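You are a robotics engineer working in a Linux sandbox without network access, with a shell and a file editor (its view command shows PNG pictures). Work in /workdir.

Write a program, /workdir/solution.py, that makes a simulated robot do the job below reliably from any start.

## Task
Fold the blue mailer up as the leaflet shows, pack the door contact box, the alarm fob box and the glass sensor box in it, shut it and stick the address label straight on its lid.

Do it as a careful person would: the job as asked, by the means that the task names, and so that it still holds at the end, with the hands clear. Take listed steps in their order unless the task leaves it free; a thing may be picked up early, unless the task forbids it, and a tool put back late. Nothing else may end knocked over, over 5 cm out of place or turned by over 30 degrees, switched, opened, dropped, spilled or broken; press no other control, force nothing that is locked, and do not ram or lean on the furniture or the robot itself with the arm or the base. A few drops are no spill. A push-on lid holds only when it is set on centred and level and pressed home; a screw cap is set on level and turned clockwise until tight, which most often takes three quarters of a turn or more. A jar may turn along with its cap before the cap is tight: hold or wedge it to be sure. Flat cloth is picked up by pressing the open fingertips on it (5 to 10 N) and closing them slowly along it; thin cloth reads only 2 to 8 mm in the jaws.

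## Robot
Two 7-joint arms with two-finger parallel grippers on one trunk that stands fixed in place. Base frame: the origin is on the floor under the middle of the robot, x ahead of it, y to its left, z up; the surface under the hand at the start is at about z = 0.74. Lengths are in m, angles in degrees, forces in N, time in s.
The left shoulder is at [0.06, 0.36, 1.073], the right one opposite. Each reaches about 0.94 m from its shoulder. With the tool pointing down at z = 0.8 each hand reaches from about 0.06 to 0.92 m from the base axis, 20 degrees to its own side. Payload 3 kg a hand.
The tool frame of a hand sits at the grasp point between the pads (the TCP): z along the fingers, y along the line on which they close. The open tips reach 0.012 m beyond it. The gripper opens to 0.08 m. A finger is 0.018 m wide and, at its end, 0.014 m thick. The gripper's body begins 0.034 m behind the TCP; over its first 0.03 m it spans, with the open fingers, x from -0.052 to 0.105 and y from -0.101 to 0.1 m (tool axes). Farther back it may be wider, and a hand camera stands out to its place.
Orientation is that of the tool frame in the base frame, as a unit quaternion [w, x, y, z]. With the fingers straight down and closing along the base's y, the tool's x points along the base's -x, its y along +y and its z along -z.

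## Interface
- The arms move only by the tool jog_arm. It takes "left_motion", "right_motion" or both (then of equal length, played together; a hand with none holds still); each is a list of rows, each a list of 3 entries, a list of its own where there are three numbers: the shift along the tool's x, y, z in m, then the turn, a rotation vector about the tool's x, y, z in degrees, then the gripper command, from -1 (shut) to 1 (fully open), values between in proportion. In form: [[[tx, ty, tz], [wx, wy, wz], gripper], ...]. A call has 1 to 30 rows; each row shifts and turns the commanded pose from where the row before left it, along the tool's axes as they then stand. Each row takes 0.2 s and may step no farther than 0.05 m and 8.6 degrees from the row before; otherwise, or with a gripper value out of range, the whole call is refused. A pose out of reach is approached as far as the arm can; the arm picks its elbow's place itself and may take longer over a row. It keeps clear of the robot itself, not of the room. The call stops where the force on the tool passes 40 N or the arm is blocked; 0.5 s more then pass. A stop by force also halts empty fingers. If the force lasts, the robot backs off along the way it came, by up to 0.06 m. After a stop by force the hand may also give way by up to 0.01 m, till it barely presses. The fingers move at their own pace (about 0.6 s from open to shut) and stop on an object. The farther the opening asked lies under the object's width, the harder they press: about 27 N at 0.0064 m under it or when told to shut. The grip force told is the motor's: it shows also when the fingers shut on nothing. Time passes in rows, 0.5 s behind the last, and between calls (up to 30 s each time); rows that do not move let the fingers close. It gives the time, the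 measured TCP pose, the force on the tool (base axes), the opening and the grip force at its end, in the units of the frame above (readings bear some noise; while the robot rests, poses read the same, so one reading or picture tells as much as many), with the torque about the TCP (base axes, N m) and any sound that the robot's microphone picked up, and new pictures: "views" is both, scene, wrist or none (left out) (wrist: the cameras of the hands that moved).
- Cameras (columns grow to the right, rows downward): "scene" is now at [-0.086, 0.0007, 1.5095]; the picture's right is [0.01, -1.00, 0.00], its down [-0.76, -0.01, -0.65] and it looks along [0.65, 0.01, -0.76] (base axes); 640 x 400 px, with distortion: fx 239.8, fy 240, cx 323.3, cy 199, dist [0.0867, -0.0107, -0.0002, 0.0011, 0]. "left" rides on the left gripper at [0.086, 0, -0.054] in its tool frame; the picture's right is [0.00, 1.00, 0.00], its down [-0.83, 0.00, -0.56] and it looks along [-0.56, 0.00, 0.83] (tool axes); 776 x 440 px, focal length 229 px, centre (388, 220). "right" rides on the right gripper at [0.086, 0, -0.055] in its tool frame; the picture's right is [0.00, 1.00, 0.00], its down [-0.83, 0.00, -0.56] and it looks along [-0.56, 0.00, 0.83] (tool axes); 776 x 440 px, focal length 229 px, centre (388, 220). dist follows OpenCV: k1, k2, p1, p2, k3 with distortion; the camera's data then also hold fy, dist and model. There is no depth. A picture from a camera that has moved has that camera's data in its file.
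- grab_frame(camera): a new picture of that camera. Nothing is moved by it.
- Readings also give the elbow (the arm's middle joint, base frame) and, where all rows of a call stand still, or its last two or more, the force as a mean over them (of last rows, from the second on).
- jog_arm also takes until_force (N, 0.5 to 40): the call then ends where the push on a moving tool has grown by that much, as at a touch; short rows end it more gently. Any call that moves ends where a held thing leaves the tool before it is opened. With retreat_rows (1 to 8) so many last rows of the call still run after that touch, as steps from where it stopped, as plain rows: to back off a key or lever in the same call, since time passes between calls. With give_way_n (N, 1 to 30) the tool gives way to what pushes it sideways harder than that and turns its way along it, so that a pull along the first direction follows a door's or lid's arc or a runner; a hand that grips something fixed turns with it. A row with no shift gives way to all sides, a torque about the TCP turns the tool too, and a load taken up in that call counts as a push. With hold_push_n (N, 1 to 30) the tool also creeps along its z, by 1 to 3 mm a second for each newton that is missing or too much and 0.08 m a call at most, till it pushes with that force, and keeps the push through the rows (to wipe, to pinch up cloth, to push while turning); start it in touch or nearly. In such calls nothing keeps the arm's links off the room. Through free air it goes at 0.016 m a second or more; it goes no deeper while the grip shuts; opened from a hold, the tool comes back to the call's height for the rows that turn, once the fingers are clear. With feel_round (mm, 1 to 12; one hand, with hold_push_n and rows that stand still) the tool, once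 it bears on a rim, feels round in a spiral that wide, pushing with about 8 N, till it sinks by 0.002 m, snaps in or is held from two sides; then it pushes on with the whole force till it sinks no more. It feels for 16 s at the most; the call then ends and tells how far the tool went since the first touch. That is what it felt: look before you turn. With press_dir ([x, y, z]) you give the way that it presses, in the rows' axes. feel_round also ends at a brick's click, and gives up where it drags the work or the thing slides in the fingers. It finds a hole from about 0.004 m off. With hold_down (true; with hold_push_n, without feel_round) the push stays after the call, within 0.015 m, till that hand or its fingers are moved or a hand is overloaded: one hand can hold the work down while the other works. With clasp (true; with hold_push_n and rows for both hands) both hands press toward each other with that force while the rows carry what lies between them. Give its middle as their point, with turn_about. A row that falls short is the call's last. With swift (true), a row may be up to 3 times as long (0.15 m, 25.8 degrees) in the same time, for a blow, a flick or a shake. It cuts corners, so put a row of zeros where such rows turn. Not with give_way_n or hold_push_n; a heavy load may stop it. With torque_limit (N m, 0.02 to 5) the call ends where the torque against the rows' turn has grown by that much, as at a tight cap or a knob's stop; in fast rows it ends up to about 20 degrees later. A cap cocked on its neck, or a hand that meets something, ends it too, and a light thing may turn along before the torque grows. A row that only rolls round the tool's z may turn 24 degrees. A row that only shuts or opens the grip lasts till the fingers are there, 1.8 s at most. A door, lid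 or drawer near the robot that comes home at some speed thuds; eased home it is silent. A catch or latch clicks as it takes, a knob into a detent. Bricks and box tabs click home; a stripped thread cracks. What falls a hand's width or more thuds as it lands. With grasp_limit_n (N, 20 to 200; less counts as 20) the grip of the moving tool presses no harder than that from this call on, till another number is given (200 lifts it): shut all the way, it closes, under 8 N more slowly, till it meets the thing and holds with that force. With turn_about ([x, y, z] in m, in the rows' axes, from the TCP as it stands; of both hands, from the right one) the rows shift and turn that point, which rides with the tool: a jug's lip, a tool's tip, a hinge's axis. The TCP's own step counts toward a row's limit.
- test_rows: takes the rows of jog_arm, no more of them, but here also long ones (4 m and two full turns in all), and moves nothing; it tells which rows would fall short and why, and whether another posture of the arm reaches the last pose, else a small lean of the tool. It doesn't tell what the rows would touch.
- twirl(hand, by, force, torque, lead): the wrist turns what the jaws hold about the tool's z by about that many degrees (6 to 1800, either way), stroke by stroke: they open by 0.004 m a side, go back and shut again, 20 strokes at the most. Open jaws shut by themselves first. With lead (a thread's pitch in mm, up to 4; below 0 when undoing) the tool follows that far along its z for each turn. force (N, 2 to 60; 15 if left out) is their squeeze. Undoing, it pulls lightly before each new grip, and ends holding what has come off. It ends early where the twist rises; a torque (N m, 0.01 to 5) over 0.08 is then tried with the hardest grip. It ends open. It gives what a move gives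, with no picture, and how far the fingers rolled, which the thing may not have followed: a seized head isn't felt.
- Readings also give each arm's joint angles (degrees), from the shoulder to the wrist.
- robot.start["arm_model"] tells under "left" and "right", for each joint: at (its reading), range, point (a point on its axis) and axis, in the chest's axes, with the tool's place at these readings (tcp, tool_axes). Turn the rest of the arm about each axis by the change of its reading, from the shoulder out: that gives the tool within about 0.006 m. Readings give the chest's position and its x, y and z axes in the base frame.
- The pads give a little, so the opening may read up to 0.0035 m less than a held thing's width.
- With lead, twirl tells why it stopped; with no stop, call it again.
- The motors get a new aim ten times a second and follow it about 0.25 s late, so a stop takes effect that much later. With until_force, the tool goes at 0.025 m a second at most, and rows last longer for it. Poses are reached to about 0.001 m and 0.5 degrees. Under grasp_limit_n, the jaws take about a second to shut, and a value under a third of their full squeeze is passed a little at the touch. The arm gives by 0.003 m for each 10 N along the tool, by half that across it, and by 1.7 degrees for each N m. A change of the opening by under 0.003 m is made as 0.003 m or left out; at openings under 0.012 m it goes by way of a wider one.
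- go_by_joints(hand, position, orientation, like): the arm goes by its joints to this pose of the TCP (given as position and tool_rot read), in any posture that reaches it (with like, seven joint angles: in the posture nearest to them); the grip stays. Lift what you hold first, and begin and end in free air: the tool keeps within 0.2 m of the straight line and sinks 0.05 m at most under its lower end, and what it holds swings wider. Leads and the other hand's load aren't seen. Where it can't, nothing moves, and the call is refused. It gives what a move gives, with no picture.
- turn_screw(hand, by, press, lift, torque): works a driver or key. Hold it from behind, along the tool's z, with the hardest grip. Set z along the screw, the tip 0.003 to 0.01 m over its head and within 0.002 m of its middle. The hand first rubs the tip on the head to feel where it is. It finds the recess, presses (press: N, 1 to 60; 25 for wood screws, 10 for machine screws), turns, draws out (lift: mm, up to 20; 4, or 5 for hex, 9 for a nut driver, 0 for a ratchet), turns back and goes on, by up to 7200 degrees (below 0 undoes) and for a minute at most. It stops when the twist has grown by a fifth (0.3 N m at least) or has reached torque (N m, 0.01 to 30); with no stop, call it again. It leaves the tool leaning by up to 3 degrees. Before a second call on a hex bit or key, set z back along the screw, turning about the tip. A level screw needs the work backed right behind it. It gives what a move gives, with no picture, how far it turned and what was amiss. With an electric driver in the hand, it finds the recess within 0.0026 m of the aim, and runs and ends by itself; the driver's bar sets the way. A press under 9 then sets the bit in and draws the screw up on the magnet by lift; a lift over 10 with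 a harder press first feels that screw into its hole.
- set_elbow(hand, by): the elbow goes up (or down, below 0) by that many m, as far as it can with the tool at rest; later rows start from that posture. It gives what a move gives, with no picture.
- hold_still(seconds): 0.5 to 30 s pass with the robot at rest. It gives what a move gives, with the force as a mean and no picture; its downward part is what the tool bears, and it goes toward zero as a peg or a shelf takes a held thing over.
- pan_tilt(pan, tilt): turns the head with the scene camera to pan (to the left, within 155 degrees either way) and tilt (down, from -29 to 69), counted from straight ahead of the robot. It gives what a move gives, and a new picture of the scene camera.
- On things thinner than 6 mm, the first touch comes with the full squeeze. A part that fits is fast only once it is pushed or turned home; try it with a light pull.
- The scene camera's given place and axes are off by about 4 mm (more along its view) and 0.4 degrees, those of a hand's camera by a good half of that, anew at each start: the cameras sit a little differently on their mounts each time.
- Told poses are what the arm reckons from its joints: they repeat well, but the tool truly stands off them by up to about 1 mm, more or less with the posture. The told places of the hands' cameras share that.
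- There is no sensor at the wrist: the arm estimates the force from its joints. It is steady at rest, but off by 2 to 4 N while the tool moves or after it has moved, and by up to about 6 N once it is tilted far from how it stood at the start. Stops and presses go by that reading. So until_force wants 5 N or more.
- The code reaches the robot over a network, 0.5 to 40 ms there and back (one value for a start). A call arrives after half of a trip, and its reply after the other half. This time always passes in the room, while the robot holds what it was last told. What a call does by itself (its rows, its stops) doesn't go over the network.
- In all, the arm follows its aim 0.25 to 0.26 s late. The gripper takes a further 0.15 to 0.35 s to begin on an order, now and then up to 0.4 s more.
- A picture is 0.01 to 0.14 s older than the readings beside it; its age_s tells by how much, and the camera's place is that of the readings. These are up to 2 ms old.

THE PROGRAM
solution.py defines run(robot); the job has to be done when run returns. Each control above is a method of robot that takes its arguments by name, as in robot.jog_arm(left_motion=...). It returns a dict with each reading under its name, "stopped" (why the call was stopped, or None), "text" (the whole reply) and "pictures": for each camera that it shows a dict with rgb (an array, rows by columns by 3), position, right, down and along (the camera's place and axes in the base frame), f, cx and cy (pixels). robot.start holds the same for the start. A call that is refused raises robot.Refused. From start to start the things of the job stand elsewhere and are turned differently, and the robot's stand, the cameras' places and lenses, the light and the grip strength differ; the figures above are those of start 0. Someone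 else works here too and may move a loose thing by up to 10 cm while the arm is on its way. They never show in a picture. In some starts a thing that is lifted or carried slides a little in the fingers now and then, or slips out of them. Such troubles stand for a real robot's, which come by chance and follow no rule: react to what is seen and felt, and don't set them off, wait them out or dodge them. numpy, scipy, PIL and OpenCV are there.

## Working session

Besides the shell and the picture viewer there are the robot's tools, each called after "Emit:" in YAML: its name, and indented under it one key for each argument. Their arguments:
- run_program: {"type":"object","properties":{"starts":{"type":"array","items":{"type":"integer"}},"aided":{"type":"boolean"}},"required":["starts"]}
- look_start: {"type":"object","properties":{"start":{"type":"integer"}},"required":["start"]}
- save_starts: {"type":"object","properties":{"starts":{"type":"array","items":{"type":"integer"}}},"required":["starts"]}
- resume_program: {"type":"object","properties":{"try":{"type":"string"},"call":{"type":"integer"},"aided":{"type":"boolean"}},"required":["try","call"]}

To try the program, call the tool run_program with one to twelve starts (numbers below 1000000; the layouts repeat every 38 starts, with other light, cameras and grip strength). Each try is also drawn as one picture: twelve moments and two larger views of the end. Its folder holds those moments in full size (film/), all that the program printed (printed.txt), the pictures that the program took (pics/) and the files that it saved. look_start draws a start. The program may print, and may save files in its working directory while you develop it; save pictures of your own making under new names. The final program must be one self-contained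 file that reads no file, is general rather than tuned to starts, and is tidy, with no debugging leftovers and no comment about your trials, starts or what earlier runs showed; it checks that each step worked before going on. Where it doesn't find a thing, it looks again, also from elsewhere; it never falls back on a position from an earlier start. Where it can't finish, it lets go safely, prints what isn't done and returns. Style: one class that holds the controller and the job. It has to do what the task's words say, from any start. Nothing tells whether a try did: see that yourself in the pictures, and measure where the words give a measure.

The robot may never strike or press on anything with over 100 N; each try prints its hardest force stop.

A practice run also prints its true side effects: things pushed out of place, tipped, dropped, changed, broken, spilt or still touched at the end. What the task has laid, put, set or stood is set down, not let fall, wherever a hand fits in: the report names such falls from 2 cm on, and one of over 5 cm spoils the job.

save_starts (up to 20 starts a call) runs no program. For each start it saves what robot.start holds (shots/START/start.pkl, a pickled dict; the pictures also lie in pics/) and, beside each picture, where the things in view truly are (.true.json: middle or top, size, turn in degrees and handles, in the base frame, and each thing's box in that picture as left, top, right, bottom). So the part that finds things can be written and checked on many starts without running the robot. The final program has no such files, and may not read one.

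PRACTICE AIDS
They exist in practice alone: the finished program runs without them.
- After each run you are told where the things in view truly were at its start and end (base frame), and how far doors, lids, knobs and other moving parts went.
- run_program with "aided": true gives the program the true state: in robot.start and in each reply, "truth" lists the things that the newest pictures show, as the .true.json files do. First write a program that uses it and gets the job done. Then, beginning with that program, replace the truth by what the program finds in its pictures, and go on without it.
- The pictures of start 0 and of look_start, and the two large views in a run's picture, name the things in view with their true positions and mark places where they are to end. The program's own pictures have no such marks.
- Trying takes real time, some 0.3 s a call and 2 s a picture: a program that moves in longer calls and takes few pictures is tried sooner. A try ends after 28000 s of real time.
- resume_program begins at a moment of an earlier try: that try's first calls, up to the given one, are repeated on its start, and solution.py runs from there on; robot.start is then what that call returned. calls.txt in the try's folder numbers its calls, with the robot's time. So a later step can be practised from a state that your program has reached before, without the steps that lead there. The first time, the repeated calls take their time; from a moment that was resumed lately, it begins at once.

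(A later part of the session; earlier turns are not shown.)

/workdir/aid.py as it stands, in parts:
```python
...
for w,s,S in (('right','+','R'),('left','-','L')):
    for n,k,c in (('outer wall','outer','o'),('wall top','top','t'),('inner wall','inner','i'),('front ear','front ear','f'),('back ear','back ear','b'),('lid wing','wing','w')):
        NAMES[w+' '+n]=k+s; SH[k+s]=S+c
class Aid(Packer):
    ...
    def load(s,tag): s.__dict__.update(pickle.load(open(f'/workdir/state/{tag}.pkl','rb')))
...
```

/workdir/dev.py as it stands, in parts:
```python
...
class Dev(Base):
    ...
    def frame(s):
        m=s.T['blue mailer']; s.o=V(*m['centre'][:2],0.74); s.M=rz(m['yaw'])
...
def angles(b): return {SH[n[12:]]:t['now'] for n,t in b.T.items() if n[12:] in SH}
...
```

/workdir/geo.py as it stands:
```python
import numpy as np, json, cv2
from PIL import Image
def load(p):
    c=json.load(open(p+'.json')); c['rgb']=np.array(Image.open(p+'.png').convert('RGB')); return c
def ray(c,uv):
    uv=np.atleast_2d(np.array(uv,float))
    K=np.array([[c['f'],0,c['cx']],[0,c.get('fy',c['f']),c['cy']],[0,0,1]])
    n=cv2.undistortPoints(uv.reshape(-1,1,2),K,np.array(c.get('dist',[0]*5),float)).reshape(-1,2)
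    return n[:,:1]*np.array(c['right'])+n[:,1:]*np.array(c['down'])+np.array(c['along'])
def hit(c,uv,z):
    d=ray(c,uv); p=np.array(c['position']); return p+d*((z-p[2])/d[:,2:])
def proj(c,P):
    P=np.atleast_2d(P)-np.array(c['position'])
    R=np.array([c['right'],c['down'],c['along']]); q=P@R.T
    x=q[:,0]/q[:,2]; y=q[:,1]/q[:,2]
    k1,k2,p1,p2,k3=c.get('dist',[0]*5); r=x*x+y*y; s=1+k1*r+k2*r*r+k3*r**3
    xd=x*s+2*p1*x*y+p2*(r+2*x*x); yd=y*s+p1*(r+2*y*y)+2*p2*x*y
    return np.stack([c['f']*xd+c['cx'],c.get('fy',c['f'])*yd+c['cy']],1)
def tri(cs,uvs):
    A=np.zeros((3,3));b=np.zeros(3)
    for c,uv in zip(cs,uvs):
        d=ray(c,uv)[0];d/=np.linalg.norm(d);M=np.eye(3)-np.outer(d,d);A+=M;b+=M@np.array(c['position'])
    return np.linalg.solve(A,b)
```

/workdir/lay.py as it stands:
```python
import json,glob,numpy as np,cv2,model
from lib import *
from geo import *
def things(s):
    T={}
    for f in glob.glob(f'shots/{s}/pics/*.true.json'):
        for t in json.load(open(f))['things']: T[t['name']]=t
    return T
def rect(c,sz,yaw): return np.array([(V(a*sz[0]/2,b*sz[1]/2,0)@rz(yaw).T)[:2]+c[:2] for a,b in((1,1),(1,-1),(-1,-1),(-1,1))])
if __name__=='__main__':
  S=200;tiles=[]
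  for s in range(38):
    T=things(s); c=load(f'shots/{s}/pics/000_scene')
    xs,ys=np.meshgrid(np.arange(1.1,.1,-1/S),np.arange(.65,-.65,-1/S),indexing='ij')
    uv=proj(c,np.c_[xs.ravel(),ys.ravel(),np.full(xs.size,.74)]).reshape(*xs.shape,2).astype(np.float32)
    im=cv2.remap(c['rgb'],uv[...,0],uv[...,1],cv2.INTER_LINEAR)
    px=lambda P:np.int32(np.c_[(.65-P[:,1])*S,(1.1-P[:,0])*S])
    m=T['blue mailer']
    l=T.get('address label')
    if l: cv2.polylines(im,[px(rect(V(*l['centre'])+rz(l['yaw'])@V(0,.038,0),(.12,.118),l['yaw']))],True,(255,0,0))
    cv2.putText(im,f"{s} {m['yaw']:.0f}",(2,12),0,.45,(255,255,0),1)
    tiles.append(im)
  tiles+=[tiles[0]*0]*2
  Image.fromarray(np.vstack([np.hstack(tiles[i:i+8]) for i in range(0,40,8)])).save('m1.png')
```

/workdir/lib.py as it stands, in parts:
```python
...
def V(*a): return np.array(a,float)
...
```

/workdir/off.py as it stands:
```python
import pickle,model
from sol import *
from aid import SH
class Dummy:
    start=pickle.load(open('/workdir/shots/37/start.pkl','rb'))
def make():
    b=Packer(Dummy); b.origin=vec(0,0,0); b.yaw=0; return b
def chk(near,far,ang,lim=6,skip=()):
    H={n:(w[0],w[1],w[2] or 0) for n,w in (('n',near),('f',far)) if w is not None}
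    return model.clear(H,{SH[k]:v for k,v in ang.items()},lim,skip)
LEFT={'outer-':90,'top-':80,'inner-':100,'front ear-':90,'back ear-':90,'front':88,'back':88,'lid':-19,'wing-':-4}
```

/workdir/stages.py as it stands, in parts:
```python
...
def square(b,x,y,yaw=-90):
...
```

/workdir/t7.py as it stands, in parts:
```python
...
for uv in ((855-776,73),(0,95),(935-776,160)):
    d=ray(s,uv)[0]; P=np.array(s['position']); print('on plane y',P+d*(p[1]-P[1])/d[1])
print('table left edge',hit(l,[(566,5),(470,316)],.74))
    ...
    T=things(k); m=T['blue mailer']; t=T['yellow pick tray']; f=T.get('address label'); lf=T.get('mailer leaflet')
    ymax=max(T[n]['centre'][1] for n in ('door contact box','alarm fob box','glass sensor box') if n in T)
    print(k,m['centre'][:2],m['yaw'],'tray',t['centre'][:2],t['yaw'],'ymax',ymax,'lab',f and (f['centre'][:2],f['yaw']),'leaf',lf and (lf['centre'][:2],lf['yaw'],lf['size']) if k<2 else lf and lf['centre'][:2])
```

```bash
cd /workdir; cp sol.py sol_old.py; cat > sol.py <<'E'
"""Folds a roll-end mailer, packs three boxes into it, shuts it and labels it.

Lengths are in mm, angles in degrees. Moves are written in the frame of the thing that is worked on:
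the origin on the table under its middle, X to the right, Y away from the robot, Z up. The steps on
the mailer can be mirrored: the "near" hand is the one on the +X side, the "far" hand the other one.
A pose is (x, y, yaw) in the base frame; at a yaw of SQUARE a thing faces the robot.
"""
import re

import cv2
import numpy as np
from scipy.spatial.transform import Rotation

HANDS = ("left", "right")
TABLE = 740.0
SQUARE = -90.0
POSTURE = [10, -5, 0, 130, 0, 55, 10]
TCP, TIP = (0, 0, 0), (0, 0, 12)

# name: (width, length, height, tint, X in the mailer), in the order of packing
GOODS = {"door contact box": (36, 85, 18, "white", -49),
         "alarm fob box": (44, 70, 17, "black", 45),
         "glass sensor box": (42, 75, 18, "brown", -4)}
TRAY, TRAY_FLOOR = (150, 250, 12), 4
LABEL, LABEL_HEIGHT, LABEL_X = (60, 90), 75, 20
FEEDER, FEEDER_Y = (120, 118), 38
LID_HEIGHT = 71.5


# ---------------------------------------------------------------------- geometry

def vec(*values):
    return np.array(values, float)


def turn(axis, angle):
    return cv2.Rodrigues(vec(*axis) * np.radians(angle))[0]


def rx(angle):
    return turn((1, 0, 0), angle)


def ry(angle):
    return turn((0, 1, 0), angle)


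def rz(angle):
    return turn((0, 0, 1), angle)


def cos(angle):
    return np.cos(np.radians(angle))


def sin(angle):
    return np.sin(np.radians(angle))


def sweep(start, end, step):
    """The values after start up to end, at most step apart."""
    return np.linspace(start, end, int(np.ceil(abs(end - start) / step)) + 1)[1:]


def placed(pose, points):
    """Points of a thing's frame in the base frame."""
    return np.asarray(points, float) @ rz(pose[2]).T + (pose[0], pose[1], TABLE)


def local(pose, points):
    return (np.asarray(points, float) - (pose[0], pose[1], TABLE)) @ rz(pose[2])


def rectangle(width, length, z=0.0, y=0.0):
    return vec((1, -1, 0), (1, 1, 0), (-1, 1, 0), (-1, -1, 0)) * (width / 2, length / 2, 0) + (0, y, z)


def cuboid(width, length, bottom, top):
    low, high = rectangle(width, length, bottom), rectangle(width, length, top)
    return [high] + [vec(low[i - 1], low[i], high[i], high[i - 1]) for i in range(4)]


def distance_to(points, pose, size):
    """How far the nearest point lies outside a rectangle on the table; below 0 inside it."""
    beyond = np.abs(local(pose, points)[..., :2]) - vec(*size[:2]) / 2
    return (np.linalg.norm(np.maximum(beyond, 0), axis=-1) + np.minimum(beyond.max(-1), 0)).min(-1)


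# Fingers down. ACROSS closes along X with the camera in front; ALONG closes along Y with the camera
# at +X, ALONG_FAR with the camera at -X.
ACROSS = vec((0, -1, 0), (-1, 0, 0), (0, 0, -1))
ALONG, ALONG_FAR = rz(90) @ ACROSS, rz(-90) @ ACROSS


def mirrored(outline):
    return [(-x, y) for x, y in outline[::-1]]


def blank_panels():
    """name: (parent, point on the crease, axis of the crease, outline), all on the flat blank."""
    def whole(half):
        return half + mirrored(half)

    panels = {
        "base": (None, None, None, whole([(93.2, -59), (93.2, 59)])),
        "front": ("base", (0, -59), (-1, 0), whole([(4, -119), (9, -123), (11, -129), (90, -129), (90, -59)])),
        "back": ("base", (0, 59), (1, 0), whole([(90, 59), (90, 130)])),
        "lid": ("back", (0, 130), (1, 0), whole([(82.5, 130), (82.5, 244.6)])),
        "flap": ("lid", (0, 244.6), (1, 0), whole([(77.5, 244.6), (77.5, 292), (75, 301), (68, 308), (58, 310.5)])),
    }
    ear = [(90, 62), (141, 62.5), (145, 66), (145, 112), (120, 126), (90, 128)]
    wing = [(82, 134), (95, 136), (108, 142), (120, 151), (132, 164), (144.5, 182), (144.5, 217), (82, 239)]
    for side, sign in (("+", 1), ("-", -1)):
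        for name, parent, x, outline in (
                ("outer", "base", 93.2, [(93.2, -60), (164.3, -60), (164.3, 60), (93.2, 60)]),
                ("top", "outer" + side, 164.3, [(164.3, -56), (171.1, -56), (171.1, 56), (164.3, 56)]),
                ("inner", "top" + side, 171.1, [(171.1, -56), (241, -53), (241, 53), (171.1, 56)]),
                ("front ear", "front", 89.9, [(x, -y) for x, y in ear[::-1]]),
                ("back ear", "back", 89.9, ear),
                ("wing", "lid", 82, wing)):
            panels[name + side] = (parent, (sign * x, 0), (0, -sign), outline if sign > 0 else mirrored(outline))
    return panels


PANELS = blank_panels()
CREASES = list(PANELS)[1:]


def folded(angles, name):
    """Rotation and shift that carry a point of a panel from the flat blank to the folded mailer."""
    parent, point, axis, _ = PANELS[name]
    if parent is None:
        return np.eye(3), np.zeros(3)
    rot, shift = folded(angles, parent)
    hinge, pivot = turn((*axis, 0), angles.get(name, 0)), vec(*point, 1.5)
    return rot @ hinge, rot @ (pivot - hinge @ pivot) + shift


def on_panel(angles, name, x, y, z=0):
    """Where a point of the flat blank goes; z = 0 is the outside of the card, z = 3 its inside."""
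    rot, shift = folded(angles, name)
    return rot @ vec(x, y, z) + shift


def mailer_faces(angles):
    faces = []
    for name, (_, _, _, outline) in PANELS.items():
        rot, shift = folded(angles, name)
        outside = vec(*outline) @ rot.T[:2] + shift
        faces += [outside + 3 * rot[:, 2], outside[::-1]]
    return faces


# ---------------------------------------------------------------------- pictures
# A shape is a list of faces, each counter-clockwise as seen from outside. A view is a dict with the
# camera's data, the picture (1 is the grey of the table) and the mask of what the robot hides in it.

def ramp(value, low, high):
    return np.clip((value - low) / (high - low), 0, 1)


def tinted(view, tint):
    """How much each pixel looks like a tint, from 0 to 1; print on it is filled in."""
    if tint not in view:
        r, g, b = np.moveaxis(view["colour"], 2, 0)
        warmth = (g - b) / (g + 0.1)
        if tint == "blue":
            like = ramp((b - r) / (b + r + 0.1), 0.08, 0.3)
        elif tint == "yellow":
            like = ramp(warmth, 0.45, 0.6)
        elif tint == "white":
            like = ramp(np.minimum(r, b), *view.get("white from", (0.6, 1.0)))
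        elif tint == "black":
            like = ramp(view["colour"].max(2), 0.65, 0.4) * ramp(b - r, 0.14, 0.07)
        else:
            like = ramp(warmth, 0.08, 0.18) * ramp(warmth, 0.55, 0.38) * ramp(r, 0.4, 0.55)
            like = cv2.morphologyEx(like, cv2.MORPH_OPEN, np.ones((3, 3)))
        size = 1 if tint == "blue" else 7
        view[tint] = cv2.morphologyEx(like, cv2.MORPH_CLOSE, np.ones((size, size))).astype(np.float32)
    return view[tint]


def project(view, points):
    seen = (points - view["position"]) @ view["axes"].T
    return seen[..., :2] / np.maximum(seen[..., 2:], 15) * view["f"] + view["centre"]


def corrected(view, error):
    """The view with its camera shifted and turned by its mount's error."""
    return {**view, "position": view["position"] + error[:3] @ view["axes"], "axes": turn(error[3:], 1) @ view["axes"]}


def sample(image, pixels, outside=0):
    return cv2.remap(image, pixels.astype(np.float32), None, cv2.INTER_LINEAR, borderValue=outside)


def cover(view, polygons):
    mask = np.zeros_like(view["hidden"])
    for polygon in polygons:
        cv2.fillPoly(mask, [np.int32(np.round(polygon * 8))], 1, shift=3)
    return mask


def silhouette(view, faces):
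    """Points on the outline of a shape in a view, as weights of its corners, and the outward normals there."""
    polygons = [project(view, face) for face in faces]
    corners = np.concatenate(polygons)
    unit, weights, normals, first = np.eye(len(corners)), [], [], 0
    for polygon in polygons:
        if cv2.contourArea(polygon.astype(np.float32), True) < 0:
            for i, (dx, dy) in enumerate(np.roll(polygon, -1, 0) - polygon):
                count = min(int(np.hypot(dx, dy) / 5), 40)
                shares = (np.arange(count)[:, None] + 0.5) / max(count, 1)
                weights.append((1 - shares) * unit[first + i] + shares * unit[first + (i + 1) % len(polygon)])
                normals += [vec(-dy, dx) / np.hypot(dx, dy)] * count
        first += len(polygon)
    if not normals:
        return unit[:0], np.zeros((0, 2))
    weights, normals = np.concatenate(weights), np.array(normals)
    across = project(view, weights @ np.concatenate(faces))[:, None] + normals[:, None] * vec(-3, 2, 5)[:, None]
    inside, *outside = sample(cover(view, polygons), across).T
    keep = (inside > 0.5) & (sum(outside) < 0.1) & (sample(view["hidden"], across, 1).max(1) < 0.1)
    return weights[keep], normals[keep]


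def edges(image, pixels, normals, reach):
    """Where the tint ends along each normal, and whether it clearly does."""
    steps = np.arange(-reach - 3, reach + 4.0)
    profile = sample(image, pixels[:, None] + normals[:, None] * steps[:, None])
    drop = np.stack([profile[:, i:i + 3].mean(1) - profile[:, i + 4:i + 7].mean(1) for i in range(2 * reach + 1)], 1)
    best = np.argmax(drop - 0.2 * np.abs(steps[3:-3]) / reach, 1)
    window = np.take_along_axis(profile, best[:, None] + np.arange(7), 1)
    fall = np.maximum(-np.diff(window), 0) + 1e-6
    offset = steps[3 + best] + fall @ np.arange(-2.5, 3) / fall.sum(1)
    return pixels + normals * offset[:, None], drop[np.arange(len(best)), best] > 0.45


def fit(views, tint, shape, guess, spread, camera=lambda view, values: view):
    """Fits the outline of shape(values) to the pictures. Gives the values and the share of the outline found."""
    values, weight = vec(*guess), 1 / np.square(vec(*spread, 0.5))
    for reach in (12, 8, 6, 4, 3, 3):
        faces, matches, tried = shape(values), [], 0
        for view in views:
            weights, normals = silhouette(camera(view, values), faces)
            tried += len(normals)
            if len(normals):
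                pixels = project(camera(view, values), weights @ np.concatenate(faces))
                targets, clear = edges(tinted(view, tint), pixels, normals, reach)
                matches.append((view, weights[clear], normals[clear], targets[clear]))
        if tried < 15:
            return values, 0.0

        def misses(trial):
            corners = np.concatenate(shape(trial))
            return np.concatenate([np.sum((project(camera(view, trial), weights @ corners) - targets) * normals, 1)
                                   for view, weights, normals, targets in matches])

        miss = misses(values)
        slopes = [(misses(values + change) - miss) / 0.05 for change in 0.05 * np.eye(len(values))]
        slopes = np.stack(slopes + [np.ones_like(miss)], 1)  # the last one is the blur that widens every outline
        step = np.zeros(len(weight))
        for _ in range(6):
            trusted = slopes.T * 0.5 / (1 + np.square((miss + slopes @ step) / (reach / 4)))
            step = np.linalg.solve(trusted @ slopes + np.diag(weight), weight * vec(*(guess - values), 0) - trusted @ miss)
        values += step[:-1]
    return values, np.sum(np.abs(miss + slopes @ step) < 1.5) / tried


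def search(views, tint, faces, guess, reach, turns, cell):
    """The pose within reach and turns of a guess at which the tint lies inside a shape's outline and not outside it."""
    count, yaws = int(reach / cell), np.arange(-turns, turns + 1, 5.0)
    score = np.zeros((len(yaws), 2 * count + 1, 2 * count + 1), np.float32)
    for view in views:
        wide = {**view, "f": view["f"] * 0.7, "hidden": np.zeros_like(view["hidden"])}
        shape = [placed(guess, face) for face in faces]
        weights, normals = silhouette(wide, shape)
        points = weights @ np.concatenate(shape)
        low = np.flatnonzero(points[:, 2] < TABLE + 110)
        if len(low) == 0:
            continue
        low = low[::len(low) // 120 + 1]
        points, normals = points[low], normals[low]
        slope = np.stack([project(wide, points + axis) - project(wide, points) for axis in np.eye(3)[:2]], 1)
        outward = np.einsum("nij,nj->ni", slope, normals)
        outward *= 2 * cell / np.linalg.norm(outward, axis=1, keepdims=True)
        middles, heights = points[:, :2] - guess[:2], np.round(points[:, 2] / cell) * cell
        border = int(np.linalg.norm(middles, axis=1).max() / cell) + 4
        line = np.arange(-count - border, count + border + 1) * cell
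        x, y = np.meshgrid(guess[0] + line, guess[1] + line, indexing="ij")
        evidence = (2 * tinted(view, tint) - 1) * (1 - view["hidden"])
        layers = {z: sample(evidence, project(view, np.stack([x, y, np.full_like(x, z)], -1))) for z in set(heights)}
        for total, yaw in zip(score, yaws):
            for sign in (1, -1):
                cells = np.round((middles - sign * outward) @ rz(yaw)[:2, :2].T / cell).astype(int) + border
                for (i, j), z in zip(cells, heights):
                    total += sign * layers[z][i:i + 2 * count + 1, j:j + 2 * count + 1]
    k, i, j = np.unravel_index(np.argmax(score), score.shape)
    return guess + vec((i - count) * cell, (j - count) * cell, yaws[k])


def locate(views, tint, faces, guess, reach, turns, cell):
    """The pose of a rigid thing, or None if the pictures do not show it."""
    rough = search(views, tint, faces, guess, reach, turns, cell)
    pose, found = fit(views, tint, lambda values: [placed(values, face) for face in faces], rough, (20, 20, 10))
    return pose if found > 0.55 else None


class Trouble(Exception):
    """A step did not work."""
E
cat > t8.py <<'E'
import pickle,time,sys
from sol import *
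import lay
np.set_printoptions(precision=1,suppress=True)
def mk(p):
    rgb=p['rgb'].astype(np.float32); top=rgb.max(2); grey=(top-rgb.min(2)<.25*top)&(top>80)
    h=np.zeros(rgb.shape[:2],np.float32); h[280:,:]=1
    return dict(colour=rgb/np.median(rgb[grey],0),position=vec(*p['position'])*1000,axes=vec(p['right'],p['down'],p['along']),f=p['f'],centre=vec(p['cx'],p['cy'])-.5,hidden=h)
for s in range(int(sys.argv[1]),int(sys.argv[2])):
    d=pickle.load(open(f'shots/{s}/start.pkl','rb')); T=lay.things(s); V={h:mk(d['pictures'][h]) for h in HANDS}; o=f'{s}'; t0=time.time()
    def err(p,n,add=0,mod=360):
        if p is None: return 'NONE'
        if n not in T: return 'noT'
        t=T[n]; e=p-vec(t['centre'][0]*1000,t['centre'][1]*1000,t['yaw']+add); e[2]=(e[2]+mod/2)%mod-mod/2; return str(e.round(0).astype(int))
    o+=' M'+err(locate(list(V.values()),'blue',mailer_faces({}),vec(500,0,-90),260,70,6),'blue mailer')
    tr=locate([V['left']],'yellow',[rectangle(*TRAY)],vec(550,400,-90),250,90,5); o+=' tray'+err(tr,'yellow pick tray',0,180)
    for n,(w,l,h,tint,_) in GOODS.items():
        if tr is not None: o+=' '+tint+err(locate([V['left']],tint,cuboid(w,l,4,4+h),tr,200,90,2.5),n,90,180)
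    o+=' lab'+err(locate([V['right']],'white',[rectangle(*LABEL,75)],vec(550,-360,-90),220,60,3),'address label')
    print(o,'%.1fs'%(time.time()-t0))
E
python t8.py 0 38
```

```text
0 M[0 2 0] tray[0 1 0] white[3 3 1] black[1 2 0] brown[1 3 0] lab[-1  2  0] 0.3s
1 M[-2  2  0] tray[-4  2  0] white[-4  5  0] black[-4  2  0] brown[-3 -1  0] lab[0 3 0] 0.4s
2 M[-2  1  0] tray[-1  0  0] white[2 2 0] black[0 1 1] brown[1 0 1] lab[-1 -5  0] 0.3s
3 M[-4 -1  1] tray[-5  1  0] white[2 2 0] black[-3  2  0] brown[-3  3 -1] lab[-3 -2  0] 0.3s
4 M[1 1 0] tray[ 0 -2  0] white[ 0 -1  0] black[ 0 -1  0] brown[ 2 -1 -2] lab[2 0 0] 0.4s
5 M[-1  0 -1] tray[-3 -2  0] white[-1 -2  0] black[-1 -1  0] brown[-1 -2  0] lab[ 0 -3 -1] 0.3s
6 M[0 0 0] tray[ 2 -1  1] white[10 -2  1] black[3 0 1] brown[ 4 -1 -1] lab[ 1 -4 -1] 0.3s
7 M[ 1 -1  0] tray[-1 -1  0] white[ 59 -88 -87] black[-1  0  0] brown[1 0 0] lab[ 1 -3 -1] 0.4s
8 M[ 2 -1  0] tray[ 1 -1  0] white[ 1 -1  0] black[ 1 -1  0] brown[ 2 -1  0] lab[1 1 0] 0.4s
9 M[-5  1  0] tray[ 1 -1  1] white[ 4 -2  1] black[ 0 -1  0] brown[ 1 -2  0] lab[-3 -8 -1] 0.3s
10 M[ 2 -1  0] traynoT white[4 1 0] black[4 0 0] brown[4 1 0] lab[ 2 -2  0] 0.4s
11 M[0 2 0] traynoT whiteNONE black[1 1 0] brown[1 0 0] lab[3 1 0] 0.3s
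12 M[ 2 -2  0] tray[-3  2  0] white[-4 -1  0] black[-3  2  0] brown[-4  3  0] labNONE 0.4s
13 M[5 1 0] tray[ 2  2 -1] white[ 2 -1  0] black[ 3  1 -1] brown[ 2  1 -1] lab[ 3  1 -1] 0.4s
14 M[ 0 -1  0] tray[0 0 1] white[0 0 0] black[0 0 1] brown[ 0 -2  1] lab[ 3 -3  0] 0.4s
15 M[1 0 0] tray[1 1 0] white[ 4  3 -2] black[2 2 0] brown[4 3 1] lab[ 2  0 -1] 0.3s
16 M[1 1 1] tray[ 0  0 -1] white[ 2 -2 -1] black[0 0 0] brownNONE lab[ 5 -7  0] 0.4s
17 M[3 3 0] tray[-2  1  0] white[2 2 2] black[-1  3  0] brown[-1  3  0] lab[ 0 -1 -2] 0.3s
18 M[-1  2  1] tray[-6 -3  0] white[ 4 -5  0] black[-4 -4  1] brown[-4 -4 -1] lab[ 2 -2 -1] 0.3s
19 M[ 2 -1  0] tray[ 2 -2  1] white[ 5 -1  0] black[ 3 -2  1] brown[ 5 -4  4] lab[ 2 -2  0] 0.3s
20 M[0 8 1] tray[3 1 0] white[10  2  0] black[5 2 0] brown[5 3 0] lab[0 1 0] 0.3s
21 M[-1  0  0] traynoT white[1 3 0] black[0 2 1] brown[0 1 0] lab[ 0 -4  0] 0.3s
22 M[1 1 0] tray[0 0 0] white[4 1 1] black[0 0 0] brown[0 0 0] lab[ 1 -1  0] 0.3s
23 MNONE tray[-7  4  1] white[-3  5  0] black[-5  3  1] brown[-5  3  0] labNONE 0.3s
24 M[0 0 1] tray[-1  0  1] white[4 4 0] black[0 1 1] brown[ 1  0 -1] lab[ 1 -2  0] 0.3s
25 M[1 1 1] tray[1 1 0] white[2 2 0] black[2 1 0] brown[ 2  1 -1] lab[ 2  4 -1] 0.3s
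26 M[1 1 0] tray[0 0 0] white[ 2 -2  0] black[0 0 0] brown[ 1  1 -1] lab[ 2 -2 -1] 0.3s
27 M[0 0 0] tray[-3 -4  0] white[-3 -5  0] black[-3 -4  1] brown[-2 -4 -1] lab[ 1 -4  0] 0.3s
28 M[-3 -1  0] tray[-5 -1  0] white[-3 -1  1] black[-4 -1  0] brown[-4 -1  0] lab[-1 -4  0] 0.3s
29 M[3 2 0] traynoT white[9 7 0] black[7 4 0] brown[7 4 0] lab[1 2 0] 0.3s
30 M[-2  1  0] tray[2 1 0] white[ 4 -1  0] black[ 3  0 -1] brown[ 3 -1  0] lab[-2 -1  0] 0.3s
31 M[-1  3  0] tray[-2  0  0] white[-2  0  0] black[-2  0  0] brownNONE lab[1 0 0] 0.4s
32 M[ 1 -1 -1] tray[-1  2  0] white[0 3 1] black[-1  2  0] brown[-2  1  0] lab[ 2 -4  0] 0.4s
33 M[-1  0  0] tray[-4 -2  0] white[-3 -3  0] black[-4 -3  0] brown[-3 -3 -1] lab[ 2 -3  0] 0.3s
34 M[ 2 -1  1] tray[ 1 -2  1] white[5 0 2] black[1 0 1] brown[ 1 -1  0] lab[ 4 -2  0] 0.3s
35 M[-5 -1  1] tray[ 0 -1  0] white[ 2 -1  1] black[ 1 -1  1] brown[ 1 -2 -1] lab[ 1 -2  1] 0.4s
36 M[-3  3  0] tray[-3 -1  0] white[-4 -1  0] black[-2 -1  0] brown[-2 -1 -1] lab[0 1 0] 0.4s
37 M[ 0 -1  0] tray[-4 -2 -1] white[-1  0 -1] black[-3 -1  0] brown[-3  0 -1] lab[ 1  0 -1] 0.3s
```

```bash
cd /workdir; ls; wc -l sol.py sol_old.py aid.py off.py model.py arm.py; cat sol.py
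```

```text
__pycache__
aid.py
arm.py
crop.py
dev.py
geo.py
lay.py
lib.py
m0.png
m1.png
meas.py
model.py
mont.py
off.py
ortho.py
pics
runs
shots
sol.py
sol_old.py
solution.py
stages.py
start0
state
summ.py
t1.py
t2.py
t3.py
t4.py
t5.py
t6.py
t7.py
t8.py
  309 sol.py
  592 sol_old.py
   58 aid.py
   11 off.py
   60 model.py
   28 arm.py
 1058 total
"""Folds a roll-end mailer, packs three boxes into it, shuts it and labels it.

Lengths are in mm, angles in degrees. Moves are written in the frame of the thing that is worked on:
the origin on the table under its middle, X to the right, Y away from the robot, Z up. The steps on
the mailer can be mirrored: the "near" hand is the one on the +X side, the "far" hand the other one.
A pose is (x, y, yaw) in the base frame; at a yaw of SQUARE a thing faces the robot.
"""
import re

import cv2
import numpy as np
from scipy.spatial.transform import Rotation

HANDS = ("left", "right")
TABLE = 740.0
SQUARE = -90.0
POSTURE = [10, -5, 0, 130, 0, 55, 10]
TCP, TIP = (0, 0, 0), (0, 0, 12)

# name: (width, length, height, tint, X in the mailer), in the order of packing
GOODS = {"door contact box": (36, 85, 18, "white", -49),
         "alarm fob box": (44, 70, 17, "black", 45),
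         "glass sensor box": (42, 75, 18, "brown", -4)}
TRAY, TRAY_FLOOR = (150, 250, 12), 4
LABEL, LABEL_HEIGHT, LABEL_X = (60, 90), 75, 20
FEEDER, FEEDER_Y = (120, 118), 38
LID_HEIGHT = 71.5


# ---------------------------------------------------------------------- geometry

def vec(*values):
    return np.array(values, float)


def turn(axis, angle):
    return cv2.Rodrigues(vec(*axis) * np.radians(angle))[0]


def rx(angle):
    return turn((1, 0, 0), angle)


def ry(angle):
    return turn((0, 1, 0), angle)


def rz(angle):
    return turn((0, 0, 1), angle)


def cos(angle):
    return np.cos(np.radians(angle))


def sin(angle):
    return np.sin(np.radians(angle))


def sweep(start, end, step):
    """The values after start up to end, at most step apart."""
    return np.linspace(start, end, int(np.ceil(abs(end - start) / step)) + 1)[1:]


def placed(pose, points):
    """Points of a thing's frame in the base frame."""
    return np.asarray(points, float) @ rz(pose[2]).T + (pose[0], pose[1], TABLE)


def local(pose, points):
    return (np.asarray(points, float) - (pose[0], pose[1], TABLE)) @ rz(pose[2])


def rectangle(width, length, z=0.0, y=0.0):
    return vec((1, -1, 0), (1, 1, 0), (-1, 1, 0), (-1, -1, 0)) * (width / 2, length / 2, 0) + (0, y, z)


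def cuboid(width, length, bottom, top):
    low, high = rectangle(width, length, bottom), rectangle(width, length, top)
    return [high] + [vec(low[i - 1], low[i], high[i], high[i - 1]) for i in range(4)]


def distance_to(points, pose, size):
    """How far the nearest point lies outside a rectangle on the table; below 0 inside it."""
    beyond = np.abs(local(pose, points)[..., :2]) - vec(*size[:2]) / 2
    return (np.linalg.norm(np.maximum(beyond, 0), axis=-1) + np.minimum(beyond.max(-1), 0)).min(-1)


# Fingers down. ACROSS closes along X with the camera in front; ALONG closes along Y with the camera
# at +X, ALONG_FAR with the camera at -X.
ACROSS = vec((0, -1, 0), (-1, 0, 0), (0, 0, -1))
ALONG, ALONG_FAR = rz(90) @ ACROSS, rz(-90) @ ACROSS


def mirrored(outline):
    return [(-x, y) for x, y in outline[::-1]]


def blank_panels():
    """name: (parent, point on the crease, axis of the crease, outline), all on the flat blank."""
    def whole(half):
        return half + mirrored(half)

    panels = {
        "base": (None, None, None, whole([(93.2, -59), (93.2, 59)])),
        "front": ("base", (0, -59), (-1, 0), whole([(4, -119), (9, -123), (11, -129), (90, -129), (90, -59)])),
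        "back": ("base", (0, 59), (1, 0), whole([(90, 59), (90, 130)])),
        "lid": ("back", (0, 130), (1, 0), whole([(82.5, 130), (82.5, 244.6)])),
        "flap": ("lid", (0, 244.6), (1, 0), whole([(77.5, 244.6), (77.5, 292), (75, 301), (68, 308), (58, 310.5)])),
    }
    ear = [(90, 62), (141, 62.5), (145, 66), (145, 112), (120, 126), (90, 128)]
    wing = [(82, 134), (95, 136), (108, 142), (120, 151), (132, 164), (144.5, 182), (144.5, 217), (82, 239)]
    for side, sign in (("+", 1), ("-", -1)):
        for name, parent, x, outline in (
                ("outer", "base", 93.2, [(93.2, -60), (164.3, -60), (164.3, 60), (93.2, 60)]),
                ("top", "outer" + side, 164.3, [(164.3, -56), (171.1, -56), (171.1, 56), (164.3, 56)]),
                ("inner", "top" + side, 171.1, [(171.1, -56), (241, -53), (241, 53), (171.1, 56)]),
                ("front ear", "front", 89.9, [(x, -y) for x, y in ear[::-1]]),
                ("back ear", "back", 89.9, ear),
                ("wing", "lid", 82, wing)):
            panels[name + side] = (parent, (sign * x, 0), (0, -sign), outline if sign > 0 else mirrored(outline))
    return panels


PANELS = blank_panels()
CREASES = list(PANELS)[1:]


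def folded(angles, name):
    """Rotation and shift that carry a point of a panel from the flat blank to the folded mailer."""
    parent, point, axis, _ = PANELS[name]
    if parent is None:
        return np.eye(3), np.zeros(3)
    rot, shift = folded(angles, parent)
    hinge, pivot = turn((*axis, 0), angles.get(name, 0)), vec(*point, 1.5)
    return rot @ hinge, rot @ (pivot - hinge @ pivot) + shift


def on_panel(angles, name, x, y, z=0):
    """Where a point of the flat blank goes; z = 0 is the outside of the card, z = 3 its inside."""
    rot, shift = folded(angles, name)
    return rot @ vec(x, y, z) + shift


def mailer_faces(angles):
    faces = []
    for name, (_, _, _, outline) in PANELS.items():
        rot, shift = folded(angles, name)
        outside = vec(*outline) @ rot.T[:2] + shift
        faces += [outside + 3 * rot[:, 2], outside[::-1]]
    return faces


# ---------------------------------------------------------------------- pictures
# A shape is a list of faces, each counter-clockwise as seen from outside. A view is a dict with the
# camera's data, the picture (1 is the grey of the table) and the mask of what the robot hides in it.

def ramp(value, low, high):
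    return np.clip((value - low) / (high - low), 0, 1)


def tinted(view, tint):
    """How much each pixel looks like a tint, from 0 to 1; print on it is filled in."""
    if tint not in view:
        r, g, b = np.moveaxis(view["colour"], 2, 0)
        warmth = (g - b) / (g + 0.1)
        if tint == "blue":
            like = ramp((b - r) / (b + r + 0.1), 0.08, 0.3)
        elif tint == "yellow":
            like = ramp(warmth, 0.45, 0.6)
        elif tint == "white":
            like = ramp(np.minimum(r, b), *view.get("white from", (0.6, 1.0)))
        elif tint == "black":
            like = ramp(view["colour"].max(2), 0.65, 0.4) * ramp(b - r, 0.14, 0.07)
        else:
            like = ramp(warmth, 0.08, 0.18) * ramp(warmth, 0.55, 0.38) * ramp(r, 0.4, 0.55)
            like = cv2.morphologyEx(like, cv2.MORPH_OPEN, np.ones((3, 3)))
        size = 1 if tint == "blue" else 7
        view[tint] = cv2.morphologyEx(like, cv2.MORPH_CLOSE, np.ones((size, size))).astype(np.float32)
    return view[tint]


def project(view, points):
    seen = (points - view["position"]) @ view["axes"].T
    return seen[..., :2] / np.maximum(seen[..., 2:], 15) * view["f"] + view["centre"]


def corrected(view, error):
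    """The view with its camera shifted and turned by its mount's error."""
    return {**view, "position": view["position"] + error[:3] @ view["axes"], "axes": turn(error[3:], 1) @ view["axes"]}


def sample(image, pixels, outside=0):
    return cv2.remap(image, pixels.astype(np.float32), None, cv2.INTER_LINEAR, borderValue=outside)


def cover(view, polygons):
    mask = np.zeros_like(view["hidden"])
    for polygon in polygons:
        cv2.fillPoly(mask, [np.int32(np.round(polygon * 8))], 1, shift=3)
    return mask


def silhouette(view, faces):
    """Points on the outline of a shape in a view, as weights of its corners, and the outward normals there."""
    polygons = [project(view, face) for face in faces]
    corners = np.concatenate(polygons)
    unit, weights, normals, first = np.eye(len(corners)), [], [], 0
    for polygon in polygons:
        if cv2.contourArea(polygon.astype(np.float32), True) < 0:
            for i, (dx, dy) in enumerate(np.roll(polygon, -1, 0) - polygon):
                count = min(int(np.hypot(dx, dy) / 5), 40)
                shares = (np.arange(count)[:, None] + 0.5) / max(count, 1)
                weights.append((1 - shares) * unit[first + i] + shares * unit[first + (i + 1) % len(polygon)])
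                normals += [vec(-dy, dx) / np.hypot(dx, dy)] * count
        first += len(polygon)
    if not normals:
        return unit[:0], np.zeros((0, 2))
    weights, normals = np.concatenate(weights), np.array(normals)
    across = project(view, weights @ np.concatenate(faces))[:, None] + normals[:, None] * vec(-3, 2, 5)[:, None]
    inside, *outside = sample(cover(view, polygons), across).T
    keep = (inside > 0.5) & (sum(outside) < 0.1) & (sample(view["hidden"], across, 1).max(1) < 0.1)
    return weights[keep], normals[keep]


def edges(image, pixels, normals, reach):
    """Where the tint ends along each normal, and whether it clearly does."""
    steps = np.arange(-reach - 3, reach + 4.0)
    profile = sample(image, pixels[:, None] + normals[:, None] * steps[:, None])
    drop = np.stack([profile[:, i:i + 3].mean(1) - profile[:, i + 4:i + 7].mean(1) for i in range(2 * reach + 1)], 1)
    best = np.argmax(drop - 0.2 * np.abs(steps[3:-3]) / reach, 1)
    window = np.take_along_axis(profile, best[:, None] + np.arange(7), 1)
    fall = np.maximum(-np.diff(window), 0) + 1e-6
    offset = steps[3 + best] + fall @ np.arange(-2.5, 3) / fall.sum(1)
    return pixels + normals * offset[:, None], drop[np.arange(len(best)), best] > 0.45


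def fit(views, tint, shape, guess, spread, camera=lambda view, values: view):
    """Fits the outline of shape(values) to the pictures. Gives the values and the share of the outline found."""
    values, weight = vec(*guess), 1 / np.square(vec(*spread, 0.5))
    for reach in (12, 8, 6, 4, 3, 3):
        faces, matches, tried = shape(values), [], 0
        for view in views:
            weights, normals = silhouette(camera(view, values), faces)
            tried += len(normals)
            if len(normals):
                pixels = project(camera(view, values), weights @ np.concatenate(faces))
                targets, clear = edges(tinted(view, tint), pixels, normals, reach)
                matches.append((view, weights[clear], normals[clear], targets[clear]))
        if tried < 15:
            return values, 0.0

        def misses(trial):
            corners = np.concatenate(shape(trial))
            return np.concatenate([np.sum((project(camera(view, trial), weights @ corners) - targets) * normals, 1)
                                   for view, weights, normals, targets in matches])

        miss = misses(values)
        slopes = [(misses(values + change) - miss) / 0.05 for change in 0.05 * np.eye(len(values))]
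        slopes = np.stack(slopes + [np.ones_like(miss)], 1)  # the last one is the blur that widens every outline
        step = np.zeros(len(weight))
        for _ in range(6):
            trusted = slopes.T * 0.5 / (1 + np.square((miss + slopes @ step) / (reach / 4)))
            step = np.linalg.solve(trusted @ slopes + np.diag(weight), weight * vec(*(guess - values), 0) - trusted @ miss)
        values += step[:-1]
    return values, np.sum(np.abs(miss + slopes @ step) < 1.5) / tried


def search(views, tint, faces, guess, reach, turns, cell):
    """The pose within reach and turns of a guess at which the tint lies inside a shape's outline and not outside it."""
    count, yaws = int(reach / cell), np.arange(-turns, turns + 1, 5.0)
    score = np.zeros((len(yaws), 2 * count + 1, 2 * count + 1), np.float32)
    for view in views:
        wide = {**view, "f": view["f"] * 0.7, "hidden": np.zeros_like(view["hidden"])}
        shape = [placed(guess, face) for face in faces]
        weights, normals = silhouette(wide, shape)
        points = weights @ np.concatenate(shape)
        low = np.flatnonzero(points[:, 2] < TABLE + 110)
        if len(low) == 0:
            continue
        low = low[::len(low) // 120 + 1]
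        points, normals = points[low], normals[low]
        slope = np.stack([project(wide, points + axis) - project(wide, points) for axis in np.eye(3)[:2]], 1)
        outward = np.einsum("nij,nj->ni", slope, normals)
        outward *= 2 * cell / np.linalg.norm(outward, axis=1, keepdims=True)
        middles, heights = points[:, :2] - guess[:2], np.round(points[:, 2] / cell) * cell
        border = int(np.linalg.norm(middles, axis=1).max() / cell) + 4
        line = np.arange(-count - border, count + border + 1) * cell
        x, y = np.meshgrid(guess[0] + line, guess[1] + line, indexing="ij")
        evidence = (2 * tinted(view, tint) - 1) * (1 - view["hidden"])
        layers = {z: sample(evidence, project(view, np.stack([x, y, np.full_like(x, z)], -1))) for z in set(heights)}
        for total, yaw in zip(score, yaws):
            for sign in (1, -1):
                cells = np.round((middles - sign * outward) @ rz(yaw)[:2, :2].T / cell).astype(int) + border
                for (i, j), z in zip(cells, heights):
                    total += sign * layers[z][i:i + 2 * count + 1, j:j + 2 * count + 1]
    k, i, j = np.unravel_index(np.argmax(score), score.shape)
    return guess + vec((i - count) * cell, (j - count) * cell, yaws[k])


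def locate(views, tint, faces, guess, reach, turns, cell):
    """The pose of a rigid thing, or None if the pictures do not show it."""
    rough = search(views, tint, faces, guess, reach, turns, cell)
    pose, found = fit(views, tint, lambda values: [placed(values, face) for face in faces], rough, (20, 20, 10))
    return pose if found > 0.55 else None


class Trouble(Exception):
    """A step did not work."""
```

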